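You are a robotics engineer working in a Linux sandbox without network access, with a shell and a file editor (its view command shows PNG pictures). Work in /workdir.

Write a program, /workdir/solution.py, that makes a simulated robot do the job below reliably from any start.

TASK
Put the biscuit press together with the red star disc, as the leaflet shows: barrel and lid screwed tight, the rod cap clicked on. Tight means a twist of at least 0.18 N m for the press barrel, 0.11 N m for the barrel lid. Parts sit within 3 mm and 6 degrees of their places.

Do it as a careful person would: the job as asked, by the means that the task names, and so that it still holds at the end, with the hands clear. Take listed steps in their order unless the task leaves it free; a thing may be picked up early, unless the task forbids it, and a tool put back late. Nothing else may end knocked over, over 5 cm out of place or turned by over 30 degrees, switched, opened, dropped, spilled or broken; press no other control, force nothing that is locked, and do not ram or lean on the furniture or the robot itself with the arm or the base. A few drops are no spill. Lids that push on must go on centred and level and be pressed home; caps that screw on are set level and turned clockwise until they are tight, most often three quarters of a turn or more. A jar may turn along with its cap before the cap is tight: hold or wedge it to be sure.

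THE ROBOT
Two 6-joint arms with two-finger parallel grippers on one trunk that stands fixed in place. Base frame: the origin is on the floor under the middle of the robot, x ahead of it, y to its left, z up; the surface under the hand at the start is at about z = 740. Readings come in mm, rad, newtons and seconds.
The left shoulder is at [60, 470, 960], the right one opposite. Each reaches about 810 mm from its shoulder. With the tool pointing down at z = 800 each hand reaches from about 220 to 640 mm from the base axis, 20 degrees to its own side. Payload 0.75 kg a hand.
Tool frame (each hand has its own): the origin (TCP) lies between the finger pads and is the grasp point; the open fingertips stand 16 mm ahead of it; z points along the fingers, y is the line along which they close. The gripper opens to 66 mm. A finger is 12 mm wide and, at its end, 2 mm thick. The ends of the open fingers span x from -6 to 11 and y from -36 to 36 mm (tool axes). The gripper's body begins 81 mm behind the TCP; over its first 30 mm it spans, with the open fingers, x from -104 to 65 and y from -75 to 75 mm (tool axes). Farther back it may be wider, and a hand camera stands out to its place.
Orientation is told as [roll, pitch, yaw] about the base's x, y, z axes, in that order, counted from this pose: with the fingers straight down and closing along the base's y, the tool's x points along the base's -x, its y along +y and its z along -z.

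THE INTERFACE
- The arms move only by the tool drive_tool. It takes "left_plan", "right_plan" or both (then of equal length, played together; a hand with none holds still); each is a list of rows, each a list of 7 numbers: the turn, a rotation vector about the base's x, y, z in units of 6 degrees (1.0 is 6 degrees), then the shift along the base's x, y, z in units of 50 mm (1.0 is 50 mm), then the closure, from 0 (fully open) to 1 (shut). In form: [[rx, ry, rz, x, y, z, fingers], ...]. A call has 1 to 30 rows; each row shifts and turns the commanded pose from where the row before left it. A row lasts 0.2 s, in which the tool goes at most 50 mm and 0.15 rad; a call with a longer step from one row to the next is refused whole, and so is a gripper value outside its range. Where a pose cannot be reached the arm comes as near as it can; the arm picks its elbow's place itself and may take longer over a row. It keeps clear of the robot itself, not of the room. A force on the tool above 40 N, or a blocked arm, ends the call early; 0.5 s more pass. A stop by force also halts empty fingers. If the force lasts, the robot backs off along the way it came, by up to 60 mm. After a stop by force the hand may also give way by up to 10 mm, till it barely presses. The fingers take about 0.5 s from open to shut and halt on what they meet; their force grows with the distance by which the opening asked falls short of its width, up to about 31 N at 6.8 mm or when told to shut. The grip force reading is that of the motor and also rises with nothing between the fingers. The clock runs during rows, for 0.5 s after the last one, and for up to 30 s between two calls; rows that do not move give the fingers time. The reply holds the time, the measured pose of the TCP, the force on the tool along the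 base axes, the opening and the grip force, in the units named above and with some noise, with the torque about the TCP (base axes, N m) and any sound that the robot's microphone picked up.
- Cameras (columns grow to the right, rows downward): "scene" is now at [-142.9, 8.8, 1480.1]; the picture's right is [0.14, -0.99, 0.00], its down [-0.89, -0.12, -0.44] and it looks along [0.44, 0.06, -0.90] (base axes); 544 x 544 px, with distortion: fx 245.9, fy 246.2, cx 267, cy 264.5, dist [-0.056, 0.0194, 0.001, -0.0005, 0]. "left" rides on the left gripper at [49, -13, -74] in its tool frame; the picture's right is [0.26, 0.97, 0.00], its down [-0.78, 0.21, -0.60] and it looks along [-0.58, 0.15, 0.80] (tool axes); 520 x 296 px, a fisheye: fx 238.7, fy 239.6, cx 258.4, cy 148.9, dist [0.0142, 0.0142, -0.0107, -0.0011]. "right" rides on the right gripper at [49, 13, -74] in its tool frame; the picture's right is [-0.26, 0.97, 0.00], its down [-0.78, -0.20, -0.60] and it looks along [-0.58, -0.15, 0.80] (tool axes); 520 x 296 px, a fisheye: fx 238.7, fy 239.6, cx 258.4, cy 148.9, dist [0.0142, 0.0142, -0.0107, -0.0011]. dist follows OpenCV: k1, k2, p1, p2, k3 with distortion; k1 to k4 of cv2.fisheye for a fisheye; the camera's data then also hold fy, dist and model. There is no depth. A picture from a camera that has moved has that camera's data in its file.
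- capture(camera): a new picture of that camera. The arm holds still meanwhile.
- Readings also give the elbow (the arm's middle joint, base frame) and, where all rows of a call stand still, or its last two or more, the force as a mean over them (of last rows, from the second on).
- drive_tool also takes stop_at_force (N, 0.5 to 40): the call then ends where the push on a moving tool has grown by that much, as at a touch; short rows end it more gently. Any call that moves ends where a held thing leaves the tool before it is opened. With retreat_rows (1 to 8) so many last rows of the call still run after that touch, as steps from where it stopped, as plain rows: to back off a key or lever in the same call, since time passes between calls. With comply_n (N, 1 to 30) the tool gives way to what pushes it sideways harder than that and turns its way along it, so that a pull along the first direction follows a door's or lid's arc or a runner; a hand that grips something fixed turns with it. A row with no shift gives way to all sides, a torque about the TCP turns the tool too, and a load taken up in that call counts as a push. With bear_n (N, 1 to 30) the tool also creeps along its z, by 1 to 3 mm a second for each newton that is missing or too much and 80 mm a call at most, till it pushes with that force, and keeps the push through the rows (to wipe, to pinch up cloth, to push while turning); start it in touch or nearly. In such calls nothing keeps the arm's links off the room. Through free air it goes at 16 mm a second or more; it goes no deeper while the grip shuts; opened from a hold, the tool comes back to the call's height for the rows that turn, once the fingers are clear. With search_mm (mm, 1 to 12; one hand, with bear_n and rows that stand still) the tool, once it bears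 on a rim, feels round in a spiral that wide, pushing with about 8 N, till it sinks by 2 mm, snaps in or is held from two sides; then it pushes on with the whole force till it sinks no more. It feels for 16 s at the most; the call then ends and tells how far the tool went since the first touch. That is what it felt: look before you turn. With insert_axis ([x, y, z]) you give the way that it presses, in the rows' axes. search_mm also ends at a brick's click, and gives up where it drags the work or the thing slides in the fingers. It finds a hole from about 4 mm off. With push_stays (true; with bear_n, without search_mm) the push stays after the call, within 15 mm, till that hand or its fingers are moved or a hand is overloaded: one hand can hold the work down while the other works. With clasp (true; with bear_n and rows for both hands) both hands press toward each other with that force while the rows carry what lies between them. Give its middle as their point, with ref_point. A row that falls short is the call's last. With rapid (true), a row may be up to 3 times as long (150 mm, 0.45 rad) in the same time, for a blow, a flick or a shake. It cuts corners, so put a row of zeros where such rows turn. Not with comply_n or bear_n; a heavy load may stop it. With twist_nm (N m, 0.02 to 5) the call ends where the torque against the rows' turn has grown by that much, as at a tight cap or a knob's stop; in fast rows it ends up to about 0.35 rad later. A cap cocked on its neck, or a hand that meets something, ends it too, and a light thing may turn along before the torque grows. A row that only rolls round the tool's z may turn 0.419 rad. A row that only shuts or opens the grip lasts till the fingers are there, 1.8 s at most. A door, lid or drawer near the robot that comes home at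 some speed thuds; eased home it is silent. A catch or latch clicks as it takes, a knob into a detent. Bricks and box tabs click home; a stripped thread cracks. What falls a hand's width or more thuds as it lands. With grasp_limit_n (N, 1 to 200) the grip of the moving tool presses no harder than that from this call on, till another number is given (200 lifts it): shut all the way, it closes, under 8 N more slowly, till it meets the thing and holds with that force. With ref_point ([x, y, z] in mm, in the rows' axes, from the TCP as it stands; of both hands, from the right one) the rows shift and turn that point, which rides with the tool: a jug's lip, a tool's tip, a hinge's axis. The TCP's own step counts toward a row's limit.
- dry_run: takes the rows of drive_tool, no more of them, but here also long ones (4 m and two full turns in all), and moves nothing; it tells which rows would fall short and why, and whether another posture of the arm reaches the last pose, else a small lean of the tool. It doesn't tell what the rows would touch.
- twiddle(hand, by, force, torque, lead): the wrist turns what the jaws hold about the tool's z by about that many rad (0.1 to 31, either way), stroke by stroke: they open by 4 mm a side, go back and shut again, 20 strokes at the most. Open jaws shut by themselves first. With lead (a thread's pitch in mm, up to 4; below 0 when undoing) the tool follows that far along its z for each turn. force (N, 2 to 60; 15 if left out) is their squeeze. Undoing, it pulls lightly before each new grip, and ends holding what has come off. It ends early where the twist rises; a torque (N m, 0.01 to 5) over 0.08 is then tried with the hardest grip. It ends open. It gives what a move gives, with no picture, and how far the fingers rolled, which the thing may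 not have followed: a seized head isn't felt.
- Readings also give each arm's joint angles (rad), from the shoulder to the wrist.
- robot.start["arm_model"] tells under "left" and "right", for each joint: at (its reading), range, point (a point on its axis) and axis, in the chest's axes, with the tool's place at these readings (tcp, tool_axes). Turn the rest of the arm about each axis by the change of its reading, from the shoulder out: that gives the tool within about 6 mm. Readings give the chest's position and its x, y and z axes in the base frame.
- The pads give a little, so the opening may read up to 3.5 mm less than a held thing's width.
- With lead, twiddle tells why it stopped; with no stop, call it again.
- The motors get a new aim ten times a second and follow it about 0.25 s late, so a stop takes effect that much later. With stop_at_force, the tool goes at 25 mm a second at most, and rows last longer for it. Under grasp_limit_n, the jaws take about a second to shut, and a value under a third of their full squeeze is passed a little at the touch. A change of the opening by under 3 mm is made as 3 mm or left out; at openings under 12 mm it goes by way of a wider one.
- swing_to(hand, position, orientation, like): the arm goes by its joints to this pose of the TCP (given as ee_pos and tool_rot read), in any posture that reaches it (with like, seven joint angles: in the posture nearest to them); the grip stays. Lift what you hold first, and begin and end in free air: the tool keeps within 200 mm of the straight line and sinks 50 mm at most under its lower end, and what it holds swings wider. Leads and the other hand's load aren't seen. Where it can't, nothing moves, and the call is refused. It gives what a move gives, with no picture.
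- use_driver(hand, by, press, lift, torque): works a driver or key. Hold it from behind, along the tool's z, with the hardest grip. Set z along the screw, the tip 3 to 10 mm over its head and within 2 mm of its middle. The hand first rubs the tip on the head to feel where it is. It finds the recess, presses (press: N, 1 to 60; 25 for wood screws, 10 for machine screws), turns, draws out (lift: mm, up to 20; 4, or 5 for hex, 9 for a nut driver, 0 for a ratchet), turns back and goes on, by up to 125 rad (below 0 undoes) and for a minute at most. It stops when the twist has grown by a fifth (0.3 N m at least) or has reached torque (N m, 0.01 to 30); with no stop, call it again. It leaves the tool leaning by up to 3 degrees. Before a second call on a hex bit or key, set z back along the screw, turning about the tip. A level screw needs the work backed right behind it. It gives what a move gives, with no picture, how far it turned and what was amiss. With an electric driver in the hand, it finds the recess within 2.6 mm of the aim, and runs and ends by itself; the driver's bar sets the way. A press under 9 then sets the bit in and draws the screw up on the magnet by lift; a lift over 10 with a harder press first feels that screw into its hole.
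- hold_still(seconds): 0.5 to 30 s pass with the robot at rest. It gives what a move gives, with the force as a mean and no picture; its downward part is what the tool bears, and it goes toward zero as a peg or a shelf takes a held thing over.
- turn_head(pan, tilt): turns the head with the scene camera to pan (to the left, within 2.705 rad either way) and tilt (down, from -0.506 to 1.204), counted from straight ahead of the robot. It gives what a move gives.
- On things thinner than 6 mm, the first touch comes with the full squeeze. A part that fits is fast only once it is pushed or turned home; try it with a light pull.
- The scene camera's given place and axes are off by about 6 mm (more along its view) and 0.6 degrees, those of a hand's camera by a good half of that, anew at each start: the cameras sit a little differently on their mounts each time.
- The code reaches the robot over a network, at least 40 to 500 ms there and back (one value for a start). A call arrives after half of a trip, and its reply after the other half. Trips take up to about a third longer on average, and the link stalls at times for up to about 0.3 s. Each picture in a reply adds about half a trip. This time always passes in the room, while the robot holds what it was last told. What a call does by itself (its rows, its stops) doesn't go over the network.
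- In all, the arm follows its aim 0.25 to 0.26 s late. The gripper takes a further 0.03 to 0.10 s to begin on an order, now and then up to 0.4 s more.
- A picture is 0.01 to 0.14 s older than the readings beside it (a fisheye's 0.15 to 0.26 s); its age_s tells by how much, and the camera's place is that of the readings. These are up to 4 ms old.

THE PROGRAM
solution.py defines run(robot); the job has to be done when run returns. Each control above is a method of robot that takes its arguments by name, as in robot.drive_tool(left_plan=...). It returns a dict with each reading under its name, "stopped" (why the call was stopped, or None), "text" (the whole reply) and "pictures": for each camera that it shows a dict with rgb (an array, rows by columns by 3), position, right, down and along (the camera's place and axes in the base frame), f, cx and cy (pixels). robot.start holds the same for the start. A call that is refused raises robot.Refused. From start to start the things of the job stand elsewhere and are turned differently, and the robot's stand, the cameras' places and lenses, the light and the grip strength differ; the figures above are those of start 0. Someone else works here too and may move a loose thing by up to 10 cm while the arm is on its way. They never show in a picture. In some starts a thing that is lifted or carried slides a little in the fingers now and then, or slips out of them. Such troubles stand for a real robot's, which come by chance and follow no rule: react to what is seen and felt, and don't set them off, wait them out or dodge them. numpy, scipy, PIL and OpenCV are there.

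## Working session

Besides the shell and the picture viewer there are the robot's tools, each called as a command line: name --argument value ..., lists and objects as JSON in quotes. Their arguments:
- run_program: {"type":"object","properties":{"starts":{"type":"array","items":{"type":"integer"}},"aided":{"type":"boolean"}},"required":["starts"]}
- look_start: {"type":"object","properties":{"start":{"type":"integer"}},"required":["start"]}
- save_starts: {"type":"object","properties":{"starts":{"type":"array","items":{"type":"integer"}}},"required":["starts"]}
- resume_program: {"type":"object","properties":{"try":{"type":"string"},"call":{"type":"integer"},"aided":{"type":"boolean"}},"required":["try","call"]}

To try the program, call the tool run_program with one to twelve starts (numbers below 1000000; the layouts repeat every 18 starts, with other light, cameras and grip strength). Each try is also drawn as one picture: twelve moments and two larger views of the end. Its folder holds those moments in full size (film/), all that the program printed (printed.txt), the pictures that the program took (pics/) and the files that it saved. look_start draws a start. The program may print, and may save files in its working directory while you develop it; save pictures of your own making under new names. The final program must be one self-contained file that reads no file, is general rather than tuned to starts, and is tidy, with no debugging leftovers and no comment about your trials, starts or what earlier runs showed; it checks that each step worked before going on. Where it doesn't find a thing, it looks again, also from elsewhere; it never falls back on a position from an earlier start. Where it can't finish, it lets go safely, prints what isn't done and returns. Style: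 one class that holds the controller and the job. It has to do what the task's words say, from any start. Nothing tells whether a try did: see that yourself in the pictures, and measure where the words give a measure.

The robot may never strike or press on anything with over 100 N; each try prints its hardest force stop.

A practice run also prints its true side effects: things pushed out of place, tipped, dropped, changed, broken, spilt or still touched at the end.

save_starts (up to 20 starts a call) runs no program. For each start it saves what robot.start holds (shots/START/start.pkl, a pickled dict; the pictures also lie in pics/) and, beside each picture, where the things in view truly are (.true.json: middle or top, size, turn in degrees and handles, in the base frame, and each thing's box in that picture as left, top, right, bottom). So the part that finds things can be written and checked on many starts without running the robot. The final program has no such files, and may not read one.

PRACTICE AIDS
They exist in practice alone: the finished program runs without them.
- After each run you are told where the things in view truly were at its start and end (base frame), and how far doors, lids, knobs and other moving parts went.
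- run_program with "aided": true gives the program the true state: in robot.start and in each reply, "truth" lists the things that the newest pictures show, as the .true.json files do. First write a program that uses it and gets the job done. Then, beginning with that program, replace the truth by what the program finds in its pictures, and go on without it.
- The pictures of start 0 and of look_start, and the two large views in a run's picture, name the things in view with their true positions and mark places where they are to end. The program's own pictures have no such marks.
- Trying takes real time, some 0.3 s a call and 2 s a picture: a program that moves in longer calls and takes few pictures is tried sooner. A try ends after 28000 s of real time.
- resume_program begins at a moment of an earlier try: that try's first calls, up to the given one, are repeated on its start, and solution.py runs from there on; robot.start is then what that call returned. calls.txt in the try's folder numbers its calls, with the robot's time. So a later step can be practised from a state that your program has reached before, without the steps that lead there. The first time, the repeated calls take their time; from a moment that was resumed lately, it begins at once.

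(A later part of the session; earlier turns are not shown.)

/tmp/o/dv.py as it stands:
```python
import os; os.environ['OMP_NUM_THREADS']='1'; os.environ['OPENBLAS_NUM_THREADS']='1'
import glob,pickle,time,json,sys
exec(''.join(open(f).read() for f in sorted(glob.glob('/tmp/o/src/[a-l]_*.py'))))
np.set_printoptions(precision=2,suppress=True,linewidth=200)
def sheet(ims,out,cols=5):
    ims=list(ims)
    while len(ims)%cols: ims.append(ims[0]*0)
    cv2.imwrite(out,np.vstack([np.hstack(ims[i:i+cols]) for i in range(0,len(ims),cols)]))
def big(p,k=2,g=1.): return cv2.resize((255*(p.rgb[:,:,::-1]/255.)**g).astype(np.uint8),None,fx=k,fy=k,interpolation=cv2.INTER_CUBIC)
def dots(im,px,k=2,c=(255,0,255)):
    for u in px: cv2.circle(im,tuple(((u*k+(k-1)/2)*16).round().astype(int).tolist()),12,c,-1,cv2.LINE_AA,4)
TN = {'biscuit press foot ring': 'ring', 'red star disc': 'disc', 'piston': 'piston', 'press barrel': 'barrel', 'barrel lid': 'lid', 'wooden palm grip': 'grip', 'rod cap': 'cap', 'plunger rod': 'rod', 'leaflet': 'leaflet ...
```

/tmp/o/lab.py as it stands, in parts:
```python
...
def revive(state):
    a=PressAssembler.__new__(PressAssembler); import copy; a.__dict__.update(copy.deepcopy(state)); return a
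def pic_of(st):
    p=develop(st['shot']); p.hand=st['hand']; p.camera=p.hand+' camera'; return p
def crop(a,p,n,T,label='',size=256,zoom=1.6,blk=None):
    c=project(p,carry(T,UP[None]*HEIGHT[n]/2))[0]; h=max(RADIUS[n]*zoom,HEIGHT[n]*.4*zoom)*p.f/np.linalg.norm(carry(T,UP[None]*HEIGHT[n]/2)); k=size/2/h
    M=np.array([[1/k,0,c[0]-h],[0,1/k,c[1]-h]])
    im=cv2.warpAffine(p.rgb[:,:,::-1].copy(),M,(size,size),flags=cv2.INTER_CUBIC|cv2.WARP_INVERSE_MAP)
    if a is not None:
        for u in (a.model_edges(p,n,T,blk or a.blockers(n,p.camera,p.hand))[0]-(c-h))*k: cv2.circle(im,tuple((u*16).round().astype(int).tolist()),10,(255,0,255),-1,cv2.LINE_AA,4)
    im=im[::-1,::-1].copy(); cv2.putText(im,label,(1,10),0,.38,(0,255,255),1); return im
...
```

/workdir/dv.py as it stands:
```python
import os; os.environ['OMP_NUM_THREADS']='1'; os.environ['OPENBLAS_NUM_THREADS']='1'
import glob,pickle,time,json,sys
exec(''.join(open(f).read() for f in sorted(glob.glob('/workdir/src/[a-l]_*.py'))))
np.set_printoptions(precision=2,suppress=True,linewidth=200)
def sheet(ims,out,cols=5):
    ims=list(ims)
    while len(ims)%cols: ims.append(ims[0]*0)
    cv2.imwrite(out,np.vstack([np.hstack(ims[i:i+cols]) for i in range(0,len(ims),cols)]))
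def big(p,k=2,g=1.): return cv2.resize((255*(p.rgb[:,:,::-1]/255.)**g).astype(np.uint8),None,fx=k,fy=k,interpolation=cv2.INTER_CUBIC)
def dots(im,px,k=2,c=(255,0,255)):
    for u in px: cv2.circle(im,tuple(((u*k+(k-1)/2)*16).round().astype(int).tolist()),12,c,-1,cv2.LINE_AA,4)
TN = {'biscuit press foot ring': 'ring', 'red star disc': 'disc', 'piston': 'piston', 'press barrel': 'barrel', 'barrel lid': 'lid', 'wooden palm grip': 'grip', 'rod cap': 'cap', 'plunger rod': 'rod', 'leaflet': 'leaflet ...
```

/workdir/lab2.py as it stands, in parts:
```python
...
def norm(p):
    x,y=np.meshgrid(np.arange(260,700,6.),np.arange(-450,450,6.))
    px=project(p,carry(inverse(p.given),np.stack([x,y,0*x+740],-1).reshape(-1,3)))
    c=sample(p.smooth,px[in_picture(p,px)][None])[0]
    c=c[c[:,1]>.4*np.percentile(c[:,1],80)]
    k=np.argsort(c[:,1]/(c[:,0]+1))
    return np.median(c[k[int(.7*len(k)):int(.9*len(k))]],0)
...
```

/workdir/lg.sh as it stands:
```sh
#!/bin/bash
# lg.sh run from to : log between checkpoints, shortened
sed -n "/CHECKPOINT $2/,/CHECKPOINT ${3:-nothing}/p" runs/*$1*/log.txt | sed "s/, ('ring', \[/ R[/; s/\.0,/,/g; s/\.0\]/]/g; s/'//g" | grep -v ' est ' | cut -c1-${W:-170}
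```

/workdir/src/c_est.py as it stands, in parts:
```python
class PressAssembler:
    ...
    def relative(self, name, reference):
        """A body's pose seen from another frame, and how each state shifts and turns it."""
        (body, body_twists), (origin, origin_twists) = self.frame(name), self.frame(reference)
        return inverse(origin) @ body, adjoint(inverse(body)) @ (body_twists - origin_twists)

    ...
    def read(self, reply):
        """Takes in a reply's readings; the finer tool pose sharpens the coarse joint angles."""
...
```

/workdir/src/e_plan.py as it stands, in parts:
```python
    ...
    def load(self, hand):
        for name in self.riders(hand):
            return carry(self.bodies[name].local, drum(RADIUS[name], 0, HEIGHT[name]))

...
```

```bash
cd /workdir && cat > q6.py <<'EOF'
# q6.py run part n... : raw crops round a part
exec(open('lab.py').read().split("if __name__")[0])
ims=[]
for spec in sys.argv[2:]:
    run,ns=spec.split(':'); L=pickle.load(open(f'runs/{run}/log.pkl','rb')); want=set()
    for x in ns.split(','):
        lo,hi=(x.split('-')*2)[:2] if '-' in x else (x,x); want|=set(range(int(lo),int(hi)+1))
    for st in L['states']:
        if st['n'] not in want: continue
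        p=pic_of(st); a=revive(st['state']); n=sys.argv[1]
        ims.append(crop(a if os.environ.get('M') else None,p,n,a.relative(n,p.camera)[0],f"{run[-3:]} {st['n']}{p.hand[0]}",int(os.environ.get('S',256)),float(os.environ.get('Z',1.3))))
        t=st['truth']; print(run,st['n'],[(k,t[k]['centre'],t[k]['tilt']) for k in os.environ.get('T','disc,ring').split(',') if k in t])
sheet(ims,'v/m.png',int(os.environ.get('C',6)))
EOF
python3 q6.py ring 020_start83:64-95,118 020_start87:61-93,112,139
```

```text
020_start83 64 [('disc', [310.0, -9.0, 787.0], 1), ('ring', [310.0, -8.0, 760.0], 0)]
020_start83 65 [('disc', [310.0, -9.0, 787.0], 1), ('ring', [310.0, -8.0, 760.0], 0)]
020_start83 73 [('disc', [309.0, -9.0, 764.0], 0), ('ring', [310.0, -8.0, 760.0], 0)]
020_start83 74 [('disc', [309.0, -9.0, 764.0], 0), ('ring', [310.0, -8.0, 760.0], 0)]
020_start83 78 [('disc', [309.0, -9.0, 764.0], 0), ('ring', [310.0, -8.0, 760.0], 0)]
020_start83 80 [('disc', [309.0, -9.0, 764.0], 0), ('ring', [310.0, -8.0, 760.0], 0)]
020_start83 83 [('disc', [309.0, -9.0, 764.0], 0), ('ring', [310.0, -8.0, 760.0], 0)]
020_start83 94 [('disc', [309.0, -9.0, 764.0], 0), ('ring', [310.0, -8.0, 760.0], 0)]
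020_start83 95 [('disc', [309.0, -9.0, 764.0], 0), ('ring', [310.0, -8.0, 760.0], 0)]
020_start83 118 [('disc', [309.0, -9.0, 764.0], 0), ('ring', [310.0, -8.0, 760.0], 0)]
020_start87 61 [('disc', [313.0, -5.0, 788.0], 1), ('ring', [313.0, -4.0, 760.0], 0)]
020_start87 62 [('disc', [313.0, -5.0, 788.0], 1), ('ring', [313.0, -4.0, 760.0], 0)]
020_start87 76 [('disc', [311.0, -4.0, 770.0], 22), ('ring', [312.0, -4.0, 760.0], 0)]
020_start87 77 [('disc', [311.0, -4.0, 770.0], 22), ('ring', [312.0, -4.0, 760.0], 0)]
020_start87 82 [('disc', [311.0, -4.0, 770.0], 22), ('ring', [312.0, -4.0, 760.0], 0)]
020_start87 84 [('disc', [311.0, -4.0, 770.0], 22), ('ring', [312.0, -4.0, 760.0], 0)]
020_start87 87 [('disc', [311.0, -4.0, 770.0], 22), ('ring', [312.0, -4.0, 760.0], 0)]
020_start87 92 [('disc', [311.0, -4.0, 770.0], 22), ('ring', [313.0, -4.0, 760.0], 0)]
020_start87 112 [('disc', [312.0, -5.0, 770.0], 22), ('ring', [314.0, -4.0, 760.0], 0)]
020_start87 139 [('disc', [312.0, -5.0, 770.0], 22), ('ring', [314.0, -4.0, 760.0], 0)]
```

View /workdir/v/m.png

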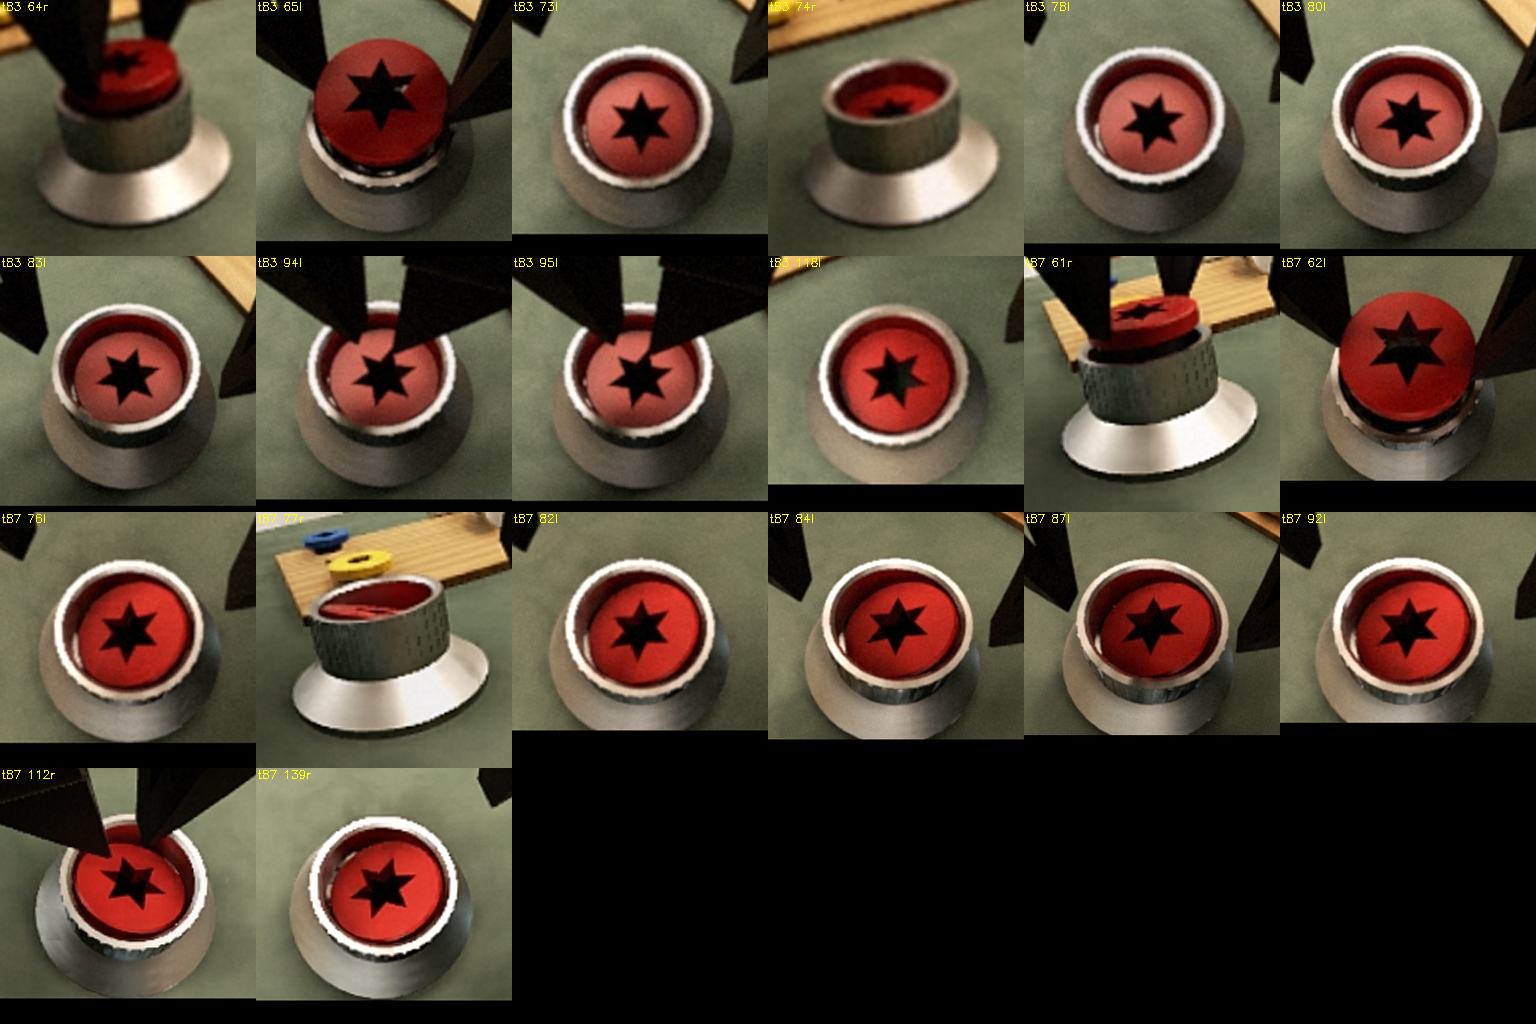

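```bash
cd /workdir && cat calls.py | head -20; python3 - <<'EOF'
import pickle,numpy as np
np.set_printoptions(precision=1,suppress=True)
from types import SimpleNamespace
L=pickle.load(open('/workdir/runs/020_start87/log.pkl','rb'))
for n,k,kw,r in L['calls']:
    if 119<=n<=138 and k=='drive_tool': print(n,list(kw)[0][0],r['right_ee_pos'],r['right_ft_force'],r['right_width'],[(t['centre'],t['tilt']) for t in r.get('truth') or [] if t['name']=='red star disc'])
last=None
for st in L['states']:
    t=st['truth']['disc'] if 'disc' in st['truth'] else None
    if t and (t['centre'],t['tilt'])!=last and st['n']>130: print(st['n'],t['centre'],t['tilt']); last=(t['centre'],t['tilt'])
EOF
./lg.sh 020_start87 fit_disc fit_barrel | grep -E 'sank|SETBACK|lowered|confirm' | cut -c1-150 | sed -n '1,8p;50,75p'
```

```text
import pickle,sys,glob
d=glob.glob('runs/*'+sys.argv[1]+'*')[-1]; lo,hi=map(int,sys.argv[2].split('-')); L=pickle.load(open(d+'/log.pkl','rb')) if 0 else None
exec(open('dv.py').read())
L=pickle.load(open(d+'/log.pkl','rb'))
for n,k,kw,r in L['calls']:
    if lo<=n<=hi and k!='capture':
        h=kw.get('hand') or ('left' if 'left_plan' in kw else 'right')
        T={TN.get(t['name']):t for t in r.get('truth') or []}
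        print(n,k[:5],h[0],r[h+'_ee_pos'],r[h+'_ft_force'],r[h+'_ft_torque'][2],'w',r[h+'_width'],r[h+'_grasp_force'],*[f"{x} {[int(v) for v in T[x]['centre']]} {T[x]['tilt']}" for x in sys.argv[3:] if x in T])
119 r [314.9, -5.8, 814.0] [2.5, 3.0, -0.2] 25.6 [([312.0, -5.0, 770.0], 22)]
120 r [315.2, -6.4, 801.8] [-0.1, 0.4, -0.4] 25.6 [([312.0, -5.0, 770.0], 22)]
122 r [316.1, -5.0, 802.5] [-0.7, -0.8, -1.4] 25.6 [([312.0, -5.0, 770.0], 22)]
123 r [315.9, -5.5, 802.9] [-0.2, -1.1, -0.4] 25.6 [([312.0, -5.0, 770.0], 22)]
124 r [316.0, -5.8, 799.4] [0.7, 2.4, -1.3] 25.6 [([312.0, -5.0, 770.0], 22)]
125 r [316.0, -5.3, 802.8] [0.0, 1.3, -0.8] 25.6 [([312.0, -5.0, 770.0], 22)]
126 r [315.9, -6.2, 801.4] [-1.1, -2.9, -0.1] 25.6 [([312.0, -5.0, 770.0], 22)]
127 r [316.1, -6.0, 801.8] [0.8, 0.9, -1.0] 25.6 [([312.0, -5.0, 770.0], 22)]
128 r [317.3, -5.6, 794.0] [-2.4, -5.7, 15.3] 25.7 [([312.0, -5.0, 770.0], 22)]
129 r [317.8, -4.5, 794.6] [-2.1, -3.2, -0.4] 25.6 [([312.0, -5.0, 770.0], 22)]
130 r [318.0, -4.8, 802.9] [0.0, -0.1, -0.6] 25.6 [([312.0, -5.0, 770.0], 22)]
131 r [316.8, -12.6, 802.3] [-2.2, -2.3, -0.2] 25.6 [([312.0, -5.0, 770.0], 22)]
132 r [318.2, -10.2, 803.3] [-1.7, -1.6, 0.1] 25.6 [([312.0, -5.0, 770.0], 22)]
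133 r [321.5, -5.3, 792.2] [-2.6, -4.8, 11.6] 26.3 [([312.0, -5.0, 770.0], 22)]
134 r [322.9, -3.3, 793.9] [-1.6, -3.3, -0.4] 25.6 [([312.0, -5.0, 770.0], 22)]
135 r [320.0, -7.9, 800.3] [-0.5, -0.8, -0.6] 25.6 [([312.0, -5.0, 770.0], 22)]
136 r [320.5, -7.4, 801.0] [-2.0, -2.5, -0.5] 25.6 [([312.0, -5.0, 770.0], 22)]
137 r [320.9, -6.2, 802.7] [-2.1, -3.8, -0.1] 65.7 [([312.0, -5.0, 770.0], 22)]
138 r [321.2, -5.3, 844.9] [1.6, 4.2, -0.7] 65.7 [([312.0, -5.0, 770.0], 22)]
139 [312.0, -5.0, 770.0] 22
183 [313.0, -5.0, 770.0] 22
191 [313.0, -5.0, 769.0] 18
194 [313.0, -5.0, 769.0] 19
203 [313.0, -5.0, 769.0] 18
213 [313.0, -5.0, 769.0] 19
221 [313.0, -5.0, 769.0] 18
230 [312.0, -5.0, 770.0] 19
245 [312.0, -5.0, 769.0] 19
255 [312.0, -5.0, 769.0] 18
274 [312.0, -6.0, 770.0] 20
295 [312.0, -6.0, 769.0] 18
303 [312.0, -6.0, 769.0] 17
319 [312.0, -7.0, 769.0] 18
345 [311.0, -7.0, 769.0] 16
354 [312.0, -7.0, 770.0] 19
364 [312.0, -7.0, 769.0] 17
377 [311.0, -7.0, 769.0] 18
395 [311.0, -7.0, 769.0] 17
424 [311.0, -8.0, 769.0] 18
437 [311.0, -8.0, 769.0] 17
445 [311.0, -8.0, 769.0] 16
458 [311.0, -8.0, 769.0] 18
468 [311.0, -8.0, 769.0] 17
484 [311.0, -8.0, 769.0] 18
503 [311.0, -8.0, 769.0] 17
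511 [312.0, -8.0, 764.0] 0
525 [313.0, -8.0, 764.0] 0
552 [312.0, -12.0, 764.0] 0
567 [310.0, -13.0, 764.0] 0
582 [309.0, -14.0, 764.0] 0
597 [307.0, -13.0, 764.0] 0
639 [307.0, -14.0, 764.0] 0
797 [305.0, -14.0, 764.0] 0
827 [302.0, -17.0, 764.0] 0
839 [297.0, -14.0, 764.0] 0
#175 t413 sank barrel 40 [-0.  -1.1 40.9] [-1.6, 2.8, 3.3] [(barrel, [312, -6, 831], 1, 47.0) R[314, -4, 760], 0, -46.0)]
#176 t415 sank barrel 40 [-0.8 -1.2 39. ] [-2.9, 3.3, 5.3] [(barrel, [312, -6, 829], 1, 47.0) R[314, -4, 760], 0, -46.0)]
#188 t441 sank barrel 40 [ 0.4 -0.3 40.5] [0.4, 1.9, 4.3] [(barrel, [313, -5, 830], 1, 47.0) R[314, -4, 760], 0, -46.0)]
#189 t443 sank barrel 40 [ 0.5 -0.7 39.6] [-1.8, 2.8, 6.2] [(barrel, [314, -6, 829], 1, 47.0) R[314, -4, 760], 0, -46.0)]
#196 t452 sank barrel 40 [ 0.1 -0.  40.1] [-2.2, 3.5, 5.3] [(barrel, [314, -5, 830], 1, 47.0) R[314, -4, 760], 0, -46.0)]
#197 t454 sank barrel 40 [ 0.  -0.6 39.5] [-1, 2.6, 5.9] [(barrel, [314, -5, 829], 1, 47.0) R[314, -4, 760], 0, -46.0)]
#206 t474 sank barrel 40 [ 1. -1. 39.] [-1, 1.6, 4.7] [(barrel, [315, -6, 829], 1, 48.0) R[314, -4, 760], 0, -46.0)]
#207 t476 sank barrel 40 [ 1.1 -1.4 38.9] [-0.7, 3.6, 5.3] [(barrel, [315, -6, 829], 1, 48.0) R[314, -4, 760], 0, -46.0)]
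#443 t943 sank barrel 40 [-1.  -0.1 38.4] [-3.7, 3.8, 6.6] [(barrel, [313, -7, 828], 2, 47.0) R[313, -7, 760], 0, -46.0)]
#450 t951 sank barrel 40 [ 1.3 -0.6 39. ] [-2.2, 4.1, 4] [(barrel, [314, -8, 829], 2, 47.0) R[313, -7, 760], 0, -46.0)]
#451 t953 sank barrel 40 [ 1.2 -0.9 39. ] [-2.5, 5.8, 7.3] [(barrel, [315, -8, 829], 2, 47.0) R[313, -7, 760], 0, -46.0)]
#465 t985 sank barrel 40 [-0.3  2.2 39.6] [-0.5, 1.3, 4.6] [(barrel, [314, -6, 829], 1, 47.0) R[313, -8, 760], 0, -46.0)]
#466 t987 sank barrel 40 [-0.4  1.9 39.4] [0, -0.1, 4.8] [(barrel, [314, -6, 829], 2, 47.0) R[313, -8, 760], 0, -46.0)]
#474 t997 sank barrel 40 [-1.1 -1.4 39.1] [-0.7, 3.1, 4.4] [(barrel, [312, -8, 828], 2, 47.0) R[313, -8, 760], 0, -46.0)]
#475 t999 sank barrel 40 [-1.2 -2.  38.8] [-1.9, 4.8, 7] [(barrel, [313, -8, 828], 2, 47.0) R[312, -8, 760], 0, -46.0)]
#476 t1001 SETBACK fit_barrel the barrel doesnt go in
#496 t1056 sank barrel 40 [ 0.1 -0.1 39.6] [-3.6, 4.3, 6] [(barrel, [313, -9, 829], 1, 47.0) R[312, -8, 760], 0, -46.0)]
#497 t1058 sank barrel 40 [ 0.4 -0.9 38.8] [-2.9, 5.9, 8.4] [(barrel, [313, -10, 828], 1, 48.0) R[312, -8, 760], 0, -46.0)]
#508 t1083 sank barrel 40 [-0.3  0.1 39.2] [-2.1, 3.2, 4.3] [(barrel, [313, -9, 828], 1, 47.0) R[312, -8, 760], 0, -46.0)]
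#509 t1085 sank barrel 40 [-0.1 -0.3 38.6] [-2.3, 4.7, 7.1] [(barrel, [314, -9, 828], 2, 47.0) R[312, -8, 760], 0, -46.0)]
#520 t1101 sank barrel 40 [-1.2  0.6 35.9] [-3, 2.3, 0.7] [(barrel, [313, -8, 826], 0, 45.0) R[313, -8, 760], 0, -46.0)]
#521 t1103 lowered barrel 33 0 [-1.  -0.3 36.1] [-2.1, 4, 7] [(barrel, [313, -8, 825], 0, 46.0) R[313, -8, 760], 0, -46.0)]
#526 t1109 confirm barrel 35 [ 0.1  0.1 36.2] 0.29
#598 t1282 confirm barrel 28 [ 0.2 -0.1 28.3] 0.48
```

```bash
cd /workdir && W=190 ./lg.sh 020_start86 fit_piston fit_rod; python3 calls.py 020_start83 100-117 disc
```

```text
#256 t621 CHECKPOINT fit_piston
#256 t621 plan racked rod right cost 2.2 lean 12 h 140 w 26.6 [ 0.5  0.6  1.1 -0.   1.7 -0.1]
#265 t649 r racked rod 0.46/87 d4.4,0.6 s1
#268 t654 r racked rod 0.48/115 d0.6,0.4 s2
#270 t656 grip rod at [ 0.4 -0.1  0.2] axis [ 11.8   0.1 -56.1]
#271 t658    width 6.1 32.9
#272 t661 r racked rod 0.53/174 d0.8,0.2 s0
#273 t661 r rod 0.62/71 d0.3,0.2 s0
#282 t691 l open press 0.46/387 d0.6,0.3 s0 | piston 0.50/188 d1.2,2.4 s3 | rod 0.47/176 d8.4,1.6 s9
#292 t718 l open press 0.49/373 d2.5,0.3 s1 | piston 0.53/165 d1.2,4.9 s12 | rod 0.62/170 d8.4,2.2 s8
#293 t718 r open press 0.60/250 d5.7,0.9 s15 | piston 0.48/113 d1.8,1.1 s0 | rod 0.55/66 d3.4,0.6 s7
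#293 t718 miss [ 1.7 -2.5 14.8] 1.89
#296 t724 l open press 0.54/367 d2.5,0.2 s0 | piston 0.51/167 d0.1,3.8 s0 | rod 0.62/179 d9.3,7.3 s19
#297 t724 r open press 0.65/302 d2.3,0.4 s7 | piston 0.46/123 d0.6,1.4 s2 | rod 0.54/67 d2.2,0.9 s4
#297 t724 miss [-0.1 -0.7  4.9] 0.26
#299 t727 l open press 0.53/365 d2.7,0.1 s2 | piston 0.48/164 d1.4,3.2 s4 | rod 0.57/195 d3.7,0.4 s5
#300 t727 r open press 0.61/314 d1,0.4 s2 | piston 0.40/119 d2,0.9 s5 | rod 0.56/68 d2.4,0.9 s2
#300 t727 miss [ 0.1  0.1 -1.6] 0.45
#301 t731 sank rod 149.63 [ -0.7   0.6 142. ] [-0.9, -1.5, -0.1] [(rod, [316, 12, 963], 3, 149.0) R[314, 8, 760], 0, 75.0)]
#302 t733 lowered rod 130.04 0 [  0.   -0.  132.6] [2.9, 6.9, 1.2] [(rod, [314, 8, 954], 0, 149.0) R[314, 8, 760], 0, 75.0)]
#303 t735 lowered rod 120.62 1.16 [ -1.    2.5 123.5] [0.5, 0.6, 8.6] [(rod, [314, 9, 945], 1, 149.0) R[314, 8, 760], 0, 75.0)]
#304 t738 lowered rod 111.48 2.45 [ -0.8   3.  123.4] [3.5, 3.3, 8] [(rod, [314, 9, 945], 0, 148.0) R[314, 8, 760], 0, 75.0)]
#305 t740 lowered rod 111.35 7.79 [  0.6  -1.  107.7] [0.1, 1.1, 11.1] [(rod, [314, 8, 929], 0, 148.0) R[314, 8, 760], 0, 75.0)]
#306 t742 lowered rod 95.68 6.14 [  0.6   1.5 107. ] [2.6, 3.3, 12] [(rod, [314, 8, 929], 0, 148.0) R[314, 8, 760], 0, 75.0)]
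#307 t744 lowered rod 94.98 11.22 [ 2.2 -4.8 83.6] [1.5, 1.8, 11.5] [(rod, [314, 7, 905], 1, 147.0) R[314, 8, 760], 0, 75.0)]
#308 t746 lowered rod 71.61 6.11 [-0.4  3.1 82.3] [2.8, 3, 10.9] [(rod, [314, 8, 904], 0, 146.0) R[314, 8, 760], 0, 75.0)]
#309 t749 lowered rod 70.3 10.92 [ 1.  -5.2 60.2] [2.7, 1.5, 10.9] [(rod, [314, 7, 882], 1, 145.0) R[314, 8, 760], 0, 75.0)]
#310 t751 lowered rod 48.19 6.37 [ 1.1 -0.6 48.3] [0.2, 1.3, 11.7] [(rod, [314, 8, 871], 0, 145.0) R[314, 8, 760], 0, 75.0)]
#311 t753 lowered rod 36.25 6.4 [ 0.2  1.2 39. ] [0.3, -0.1, 16.1] [(rod, [315, 9, 861], 1, 145.0) R[314, 8, 760], 0, 75.0)]
#312 t756 lowered rod 31 7.62 [-0.7  5.6 37. ] [0.2, 1.8, 21.1] [(rod, [315, 10, 862], 1, 145.0) R[314, 8, 760], 0, 75.0)]
#313 t758 lowered rod 31.0 10.32 [ 0.1  3.6 36.2] [0.1, 1.6, 21.3] [(rod, [315, 9, 861], 1, 145.0) R[314, 8, 760], 0, 75.0)]
#314 t760 lowered rod 31 12.64 [ 0.5  2.6 35.4] [0.6, -0.1, 26.4] [(rod, [315, 9, 861], 0, 145.0) R[314, 8, 760], 0, 75.0)]
#315 t761 lowered rod 31 14.62 [ 0.1  2.3 35.3] [-0.7, -0.1, 28.2] [(rod, [314, 9, 861], 0, 145.0) R[314, 8, 760], 0, 75.0)]
#319 t768 l open press 0.47/384 d1.6,0.3 s2 | rod 0.49/117 d0,0.0 s8
#320 t768 l open press 0.47/385 d1.6,0.3 s1 | rod 0.52/117 d5.8,3.7 s2
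#320 t768 confirm rod 41 [ 0.6 -0.2 41.6] 5.43
#320 t768 SETBACK fit_rod the rod doesnt sit right
#320 t768 plan rod left cost 1.4 lean 12 h 140 w 26.6 [-1.   0.6  1.  -0.1  1.5 -2.6]
#330 t802 l open press 0.58/454 d1.3,0.1 s0 | rod 0.56/91 d7.9,4.9 s14
#333 t808 l open press 0.65/352 d1.8,0.1 s1 | rod 0.51/81 d1.3,0.2 s2
#336 t812 grip rod at [0.  0.3 0.4] axis [ 11.8  -0.2 -56.1]
#337 t813    width 6.1 32.6
#337 t813 l open press 0.55/391 d2.3,0.1 s1 | rod 0.42/119 d4.7,0.4 s2
#338 t813 l rod 0.47/61 d1.3,0.5 s5
#342 t830 r open press 0.53/646 d1.5,0.0 s0 | rod 0.50/59 d1.7,0.8 s2
#350 t855 lowered rod 31 0 [ 4.5 -5.6 42.3] [2, -3.1, 17.9] [(rod, [314, 7, 862], 1, 146.0) R[314, 8, 760], 0, 75.0)]
#351 t858 lowered rod 31 5.1 [ 3.5 -5.4 42.1] [1.1, -0.6, 20.4] [(rod, [314, 7, 862], 1, 145.0) R[314, 8, 760], 0, 75.0)]
#352 t860 lowered rod 36.12 10.11 [-0.5  0.1 41.2] [-1.7, 3, 17.7] [(rod, [313, 9, 861], 1, 146.0) R[314, 8, 760], 0, 75.0)]
#353 t862 lowered rod 31 12.4 [ 0.   0.4 36.4] [0.4, -1.2, 27.4] [(rod, [314, 9, 861], 1, 146.0) R[314, 8, 760], 0, 75.0)]
#354 t864 lowered rod 31 14.82 [ 0.  -0.  36.3] [0.4, -0.8, 29.5] [(rod, [313, 9, 861], 1, 146.0) R[314, 8, 760], 0, 75.0)]
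#358 t870 r open press 0.49/908 d0.6,0.1 s0
#359 t870 l open press 0.63/278 d0.2,0.3 s0 | rod 0.67/71 d0,0.0 s0
#360 t870 r open press 0.48/903 d0.2,0.2 s1 | rod 0.70/30 d1,0.3 s0
#360 t870 confirm rod 41 [-0.   0.  41.4] 0.03
#360 t870 CHECKPOINT fit_rod
101 drive l [308.1, -11.2, 818.4] [0.2, -1.3, -0.6] -0.02 w 25.6 0.1 disc [309, -9, 764] 0
102 drive l [308.1, -13.6, 805.5] [1.8, -3.3, -0.9] -0.01 w 25.6 0.0 disc [309, -9, 764] 0
104 drive l [306.9, -11.4, 802.6] [-0.1, 0.4, 0.3] 0.01 w 25.6 0.1 disc [309, -9, 764] 0
105 drive l [307.3, -12.6, 804.1] [1.0, -1.6, -0.3] 0.03 w 25.6 0.1 disc [309, -9, 764] 0
106 drive l [307.2, -12.5, 804.2] [-1.7, 2.6, -1.1] 0.01 w 25.6 0.1 disc [309, -9, 764] 0
107 drive l [307.5, -12.2, 787.4] [-1.0, 0.5, 1.5] 0.01 w 25.6 0.1 disc [309, -9, 764] 0
108 drive l [307.2, -12.1, 787.5] [0.1, 0.7, -1.1] 0.01 w 25.6 0.1 disc [309, -9, 764] 0
109 drive l [309.0, -15.6, 808.3] [1.6, -3.9, 0.0] 0.0 w 25.6 0.1 disc [309, -9, 764] 0
110 drive l [302.0, -11.4, 803.8] [-1.7, 3.4, 0.4] -0.03 w 25.6 0.1 disc [309, -9, 764] 0
111 drive l [302.4, -12.8, 805.3] [-1.6, 1.2, -0.9] -0.03 w 25.6 0.1 disc [309, -9, 764] 0
112 drive l [303.0, -14.4, 787.2] [0.4, -0.1, 10.8] -0.03 w 25.8 0.6 disc [309, -9, 764] 0
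113 drive l [303.3, -14.9, 787.4] [-0.3, 0.7, -0.2] 0.03 w 25.6 0.1 disc [309, -9, 764] 0
114 drive l [302.4, -14.4, 801.6] [-0.9, 3.6, -0.9] -0.03 w 25.6 0.1 disc [309, -9, 764] 0
115 drive l [302.9, -15.4, 802.6] [-1.8, 4.7, 0.1] 0.01 w 25.6 0.0 disc [309, -9, 764] 0
116 drive l [302.2, -16.2, 802.7] [0.9, -1.3, 1.5] -0.03 w 65.7 0.1 disc [309, -9, 764] 0
117 drive l [301.8, -16.5, 847.0] [-0.8, 0.6, -0.1] 0.01 w 65.7 0.1 disc [309, -9, 764] 0
```

```bash
cd /workdir && cat > st.py <<'EOF'
# st.py run : per step calls, number of line-ups / sinks / presses, peak force
import sys,re,glob,pickle,numpy as np
from types import SimpleNamespace
for d in sorted(glob.glob(f'runs/{sys.argv[1]}_start*')):
    L=pickle.load(open(d+'/log.pkl','rb')); txt=open(d+'/log.txt').read(); out=[]; last=0
    F={n:max(np.linalg.norm(r.get(h+'_ft_force',[0])) for h in ('left','right')) for n,k,kw,r in L['calls']}
    for seg,name in re.findall(r'(.*?)CHECKPOINT (\w+)\n',txt,re.S):
        n=int(re.findall(r'#(\d+) t',seg)[-1])
        f=max([F[i] for i in range(last+1,n+1)] or [0])
        out.append(f"{name[-4:]} {n-last} m{seg.count(' miss ')} s{seg.count(' sank ')} p{seg.count(' pressed ')} F{f:.0f}"); last=n
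    print(d[-3:].lstrip('t'),' | '.join(out[1:]))
EOF
python3 st.py 020; grep -h "confirm" runs/020_start*/log.txt | awk '{print $4,$5}' | sort | uniq -c | head -0; for p in "barrel 35" "barrel 28" "piston" "rod 41" "lid 124" "lid 116" "grip 167" "cap 192"; do echo -n "$p: "; grep -h "confirm $p" runs/020_start*/log.txt | sed 's/.*\[\(.*\)\] \(.*\)/\1 \2/' | awk '{printf "%s(%.0f) ", $3, $4}'; echo; done
```

```text
74 disc 86 m4 s3 p0 F7 | rrel 127 m2 s1 p0 F30 | ston 48 m2 s2 p1 F14 | _rod 59 m2 s2 p0 F30 | _lid 133 m4 s3 p0 F21 | grip 45 m2 s2 p0 F15 | _cap 41 m2 s1 p0 F16
76 disc 68 m2 s1 p0 F10 | rrel 126 m3 s1 p0 F21 | ston 42 m2 s2 p1 F15 | _rod 69 m5 s1 p0 F29 | _lid 126 m4 s3 p0 F19 | grip 42 m2 s1 p0 F6 | _cap 74 m2 s1 p0 F24
77 disc 89 m2 s1 p0 F6 | rrel 121 m2 s1 p0 F25 | ston 41 m2 s2 p1 F9 | _rod 62 m2 s1 p0 F30 | _lid 132 m4 s3 p0 F17 | grip 60 m2 s1 p0 F12 | _cap 55 m2 s1 p0 F20
78 disc 73 m5 s1 p0 F9 | rrel 110 m2 s1 p0 F27 | ston 47 m2 s2 p1 F18 | _rod 64 m2 s1 p0 F31 | _lid 127 m4 s3 p0 F19 | grip 44 m2 s1 p0 F10 | _cap 45 m2 s2 p0 F15
80 disc 60 m2 s1 p0 F9 | rrel 130 m2 s1 p0 F28 | ston 43 m2 s2 p1 F17 | _rod 59 m2 s1 p0 F29 | _lid 139 m5 s3 p0 F18
82 disc 64 m2 s1 p0 F6 | rrel 117 m2 s1 p0 F25 | ston 49 m2 s2 p1 F14 | _rod 52 m2 s1 p0 F29 | _lid 133 m5 s3 p0 F17 | grip 47 m2 s1 p0 F11 | _cap 59 m2 s1 p0 F22
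83 disc 106 m2 s1 p0 F11 | rrel 110 m2 s1 p0 F28 | ston 53 m2 s2 p1 F19 | _rod 61 m3 s2 p0 F31 | _lid 144 m6 s3 p0 F18 | grip 40 m2 s1 p0 F9 | _cap 52 m2 s1 p0 F23
84 disc 57 m2 s1 p0 F8 | rrel 122 m2 s1 p0 F26 | ston 44 m2 s2 p1 F10 | _rod 61 m3 s1 p0 F29 | _lid 134 m5 s4 p0 F20 | grip 46 m2 s1 p0 F11 | _cap 72 m4 s3 p0 F16
85 disc 59 m2 s1 p0 F7 | rrel 132 m3 s4 p0 F20 | ston 48 m2 s2 p1 F12 | _rod 56 m2 s1 p0 F29 | _lid 137 m5 s3 p0 F19 | grip 41 m2 s1 p0 F12 | _cap 59 m2 s1 p0 F26
86 disc 63 m3 s1 p0 F7 | rrel 122 m2 s1 p0 F17 | ston 52 m2 s2 p1 F13 | _rod 104 m3 s1 p0 F30 | _lid 145 m7 s5 p0 F18 | grip 78 m2 s1 p0 F16 | _cap 51 m2 s1 p0 F20
87 disc 124 m2 s1 p0 F17 | rrel 458 m56 s59 p0 F22 | ston 42 m2 s2 p1 F9 | _rod 59 m2 s1 p0 F34 | _lid 141 m7 s3 p0 F17 | grip 41 m2 s2 p0 F10 | _cap 47 m2 s1 p0 F20
89 disc 95 m6 s6 p0 F11 | rrel 164 m8 s6 p0 F25 | ston 52 m3 s2 p1 F19 | _rod 54 m3 s1 p0 F30 | _lid 126 m5 s3 p0 F17 | grip 48 m2 s1 p0 F11 | _cap 44 m2 s2 p0 F19
barrel 35: 36.4(0) 36.(0) 35.9(0) 35.7(0) 35.4(0) 36.2(0) 35.9(0) 35.8(0) 35.7(1) 35.8(0) 36.2(0) 35.8(0) 
barrel 28: 27.8(0) 27.7(0) 28.(0) 27.3(0) 27.8(0) 26.3(0) 27.3(0) 28.3(0) 25.5(1) 27.8(0) 28.3(0) 28.4(0) 
piston: 103.6(1) 104.(0) 107.7(0) 106.(0) 103.8(0) 103.(1) 104.3(0) 110.6(1) 111.4(1) 111.7(2) 110.6(1) 109.5(2) 
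rod 41: 41.6(0) 41.(1) 41.8(1) 40.3(0) 40.6(1) 41.5(1) 41.(0) 41.8(1) 40.3(0) 41.6(5) 41.4(0) 40.8(0) 41.7(0) 
lid 124: 123.5(0) 123.1(0) 123.4(0) 123.3(0) 122.4(0) 123.5(0) 122.8(0) 123.6(0) 123.4(0) 122.6(0) 123.3(0) 123.6(0) 
lid 116: 116.5(1) 115.5(0) 116.4(0) 116.2(0) 115.7(0) 116.1(0) 116.2(0) 116.1(1) 115.(0) 116.(0) 116.7(1) 115.9(0) 
grip 167: 167.2(0) 166.7(1) 167.5(1) 166.6(0) 167.1(0) 165.9(1) 167.(0) 166.7(0) 167.2(1) 167.6(1) 167.2(1) 
cap 192: 191.4(0) 192.5(1) 191.8(0) 191.4(1) 190.8(0) 191.5(1) 191.(0) 191.9(1) 192.2(0) 191.3(0) 191.(1) 191.(1) 
```

```bash
cd /workdir && W=150 ./lg.sh 020_start89 survey fit_barrel | grep -v turned | sed -n '17,90p'
```

```text
#51 t106 l disc 0.63/179 d0.4,1.6 s7
#52 t106 l disc 0.67/133 d1.8,1.7 s5
#60 t131 r ring 0.50/354 d5.5,0.8 s2 | disc 0.66/45 d3.8,3.6 s4
#65 t156 r ring 0.50/358 d2.6,0.4 s1 | disc 0.64/39 d2.8,0.4 s4
#66 t156 l ring 0.45/347 d2.9,0.6 s6 | disc 0.66/134 d1.9,0.8 s5
#66 t156 miss [-5.8  0.2 15.3] 0.78
#69 t161 r ring 0.47/297 d0.9,0.3 s2 | disc 0.63/36 d2.3,1.4 s2
#70 t161 l ring 0.39/415 d0.9,0.7 s2 | disc 0.60/135 d0.9,0.4 s10
#70 t161 miss [-1.8 -0.3 -0.7] 0.51
#73 t165 r ring 0.49/278 d1.4,0.4 s1 | disc 0.60/37 d2.4,1.6 s1
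#74 t165 l ring 0.49/440 d0.2,0.6 s2 | disc 0.61/133 d1.2,1.3 s4
#74 t165 miss [-0.6  0.3 -2. ] 0.25
#75 t168 sank disc 40 [ 0.9  0.  40.2] [-1, 1, 1] [(disc, [308, 0, 784], 2, -104.0) R[309, 0, 760], 0, 91.0)]
#76 t170 sank disc 40 [ 0.5  0.4 38.8] [0.8, 0.8, 4.2] [(disc, [308, 1, 782], 2, -104.0) R[309, 0, 760], 0, 91.0)]
#80 t177 r ring 0.46/290 d1.1,0.8 s1 | disc 0.67/43 d1.9,1.7 s3
#81 t177 l ring 0.45/427 d0.8,0.9 s6 | disc 0.64/134 d1.5,1.0 s4
#81 t177 miss [-1.4  0.8 -0.5] 0.37
#83 t180 r ring 0.47/285 d0.3,0.5 s1 | disc 0.69/43 d1.5,2.0 s1
#84 t180 l ring 0.48/442 d0.7,0.8 s8 | disc 0.61/135 d1.6,1.5 s5
#84 t180 miss [-1.3  0.6 -1.7] 0.4
#88 t188 sank disc 40 [-0.7  0.7 40.1] [-0.2, -0.5, 1.3] [(disc, [307, 2, 783], 2, -104.0) R[308, 0, 760], 0, 91.0)]
#89 t190 sank disc 40 [-0.5  0.6 39.7] [-1, 3.5, 3.6] [(disc, [308, 2, 783], 2, -104.0) R[308, 0, 760], 0, 91.0)]
#91 t192 r ring 0.50/299 d1.1,0.5 s6 | disc 0.69/43 d1.7,1.6 s1
#92 t192 l ring 0.44/429 d1.2,1.3 s14 | disc 0.57/134 d1.7,0.9 s2
#92 t192 miss [-1.1  0.2 -0.5] 0.48
#94 t196 sank disc 40 [ 0.1  0.2 39.5] [-1.4, 1.4, 3.5] [(disc, [308, 1, 783], 2, -104.0) R[308, 0, 760], 0, 91.0)]
#95 t198 sank disc 40 [-0.3  0.2 37.6] [-0.3, 0.3, 2.8] [(disc, [307, 2, 781], 2, -104.0) R[308, 1, 760], 0, 91.0)]
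#106 t216 l ring 0.68/504 d2.7,0.7 s6 | disc 0.73/82 d0,0.0 s3
#107 t216 r ring 0.55/357 d1.6,0.7 s115 | disc 0.62/26 d1.5,1.2 s1
#107 t216 confirm disc 20 [-0.2 -0.8 19.1] 0.64
#108 t216 star 1.02
#108 t216 CHECKPOINT fit_disc
#108 t216 plan barrel left cost 0.6 lean 60 h 64 w 66.0 [-1.   0.4  1.9  0.8  0.8 -1.9]
#113 t238 l barrel 0.60/471 d1.2,2.3 s3
#115 t241 l barrel 0.49/638 d0.5,0.3 s0
#122 t252 grip barrel at [ 0.  -0.2  0.6] axis [ 49.5  -0.4 -28.9]
#123 t254    width 50.0 25.3
#124 t257 l barrel 0.48/849 d0.5,0.0 s0
#125 t257 l barrel 0.51/855 d1.4,0.1 s2
#133 t284 r ring 0.47/449 d2.6,0.6 s1 | barrel 0.68/269 d2.8,1.5 s3
#138 t300 r ring 0.66/356 d3,1.0 s3 | disc 0.38/25 d2,0.9 s2 | barrel 0.67/528 d1.8,0.4 s1
#139 t300 l ring 0.76/314 d3.5,0.6 s7 | disc? 0.18/27 d2.9,0.9 s0 | barrel 0.42/871 d0.9,0.1 s77
#139 t300 miss [-2.2 -0.5 19.6] 0.66
#143 t307 r ring 0.62/342 d2.3,0.7 s189 | barrel 0.60/514 d2.4,0.3 s17
#144 t307 l ring 0.70/352 d3.6,0.1 s57 | barrel 0.41/867 d1.1,0.3 s10
#144 t307 miss [ 0.4 -2.1 -0.4] 0.14
#148 t313 r ring 0.65/342 d2.2,0.7 s48 | barrel 0.63/513 d0.4,0.5 s1
#149 t313 l ring 0.78/337 d2.7,0.1 s21 | barrel 0.41/875 d0.6,0.5 s3
#149 t313 miss [-0.4 -1.5  3.9] 0.51
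#153 t319 r ring 0.64/339 d0.5,0.6 s7 | barrel 0.60/510 d0.9,0.2 s0
#154 t319 l ring 0.74/332 d2,0.1 s1 | barrel 0.39/852 d1.9,0.9 s131
#154 t319 miss [ 0.6 -0.9  1.4] 0.57
#156 t324 sank barrel 40 [-0.8  0.2 37.3] [-0.4, 1.3, 2.5] [(barrel, [306, 1, 828], 0, 40.0) R[308, 2, 760], 0, 91.0)]
#157 t326 sank barrel 40 [-0.8  0.1 37.2] [0.3, 3.5, 4.4] [(barrel, [306, 1, 828], 0, 40.0) R[308, 2, 760], 0, 91.0)]
#168 t354 r ring 0.46/514 d2.3,0.9 s2 | disc? 0.11/33 d0.4,0.5 s0 | barrel 0.66/391 d0.9,0.6 s2
#169 t354 l ring 0.74/333 d2.9,0.2 s3 | barrel 0.43/873 d1.2,0.5 s67
#169 t354 miss [ 0.3 -2.8  4.3] 0.88
#171 t357 r ring 0.46/513 d0.3,1.0 s2 | disc? 0.13/15 d0.4,0.5 s0 | barrel 0.63/408 d1.1,0.5 s7
#172 t357 l ring 0.75/330 d2.8,0.2 s14 | barrel 0.45/872 d0.6,0.6 s1
#172 t357 miss [-0.1 -1.5  0.6] 1.86
#175 t364 sank barrel 40 [ 0.8 -0.3 38.6] [0.4, 1.5, 1.8] [(barrel, [306, -1, 828], 2, 40.0) R[308, 2, 760], 0, 91.0)]
#176 t365 sank barrel 40 [ 0.9 -0.2 38.4] [-0.9, 2.1, 2.7] [(barrel, [306, -1, 828], 2, 40.0) R[308, 2, 760], 0, 91.0)]
#178 t367 r ring 0.45/507 d0.2,1.0 s11 | disc? 0.21/34 d0.2,1.0 s0 | barrel 0.64/399 d0.5,0.6 s2
#179 t367 l ring 0.74/317 d2.6,0.2 s12 | barrel 0.43/871 d0.7,0.5 s4
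#179 t367 miss [ 2.5 -2.3  2.9] 2.22
#182 t372 r ring 0.47/505 d0.2,0.8 s1 | disc? 0.20/35 d0.3,0.5 s0 | barrel 0.65/393 d0.5,0.4 s0
#183 t372 l ring 0.75/334 d2.8,0.1 s1 | barrel 0.43/873 d0.6,0.5 s2
#183 t372 miss [ 0.3 -1.5  2.8] 0.2
#185 t376 sank barrel 40 [-1.7  1.2 37. ] [-1.6, 0.2, -1.2] [(barrel, [307, 2, 826], 0, 40.0) R[307, 2, 760], 0, 91.0)]
#186 t378 sank barrel 40 [-2.1  1.2 36.1] [2.9, -0.6, 1.5] [(barrel, [307, 2, 826], 0, 40.0) R[307, 2, 760], 0, 91.0)]
#187 t380 lowered barrel 33 0 [-0.4 -0.2 35.8] [-2.8, 3.8, 3.4] [(barrel, [307, 1, 825], 0, 39.0) R[307, 1, 760], 0, 90.0)]
#191 t386 r ring 0.49/498 d1.3,0.7 s75 | barrel 0.61/412 d0,0.0 s0
#192 t386 r ring 0.49/497 d0.8,0.5 s2 | barrel 0.60/412 d0.6,0.1 s0
#192 t386 confirm barrel 35 [-0.   0.1 35.8] 0.28
```

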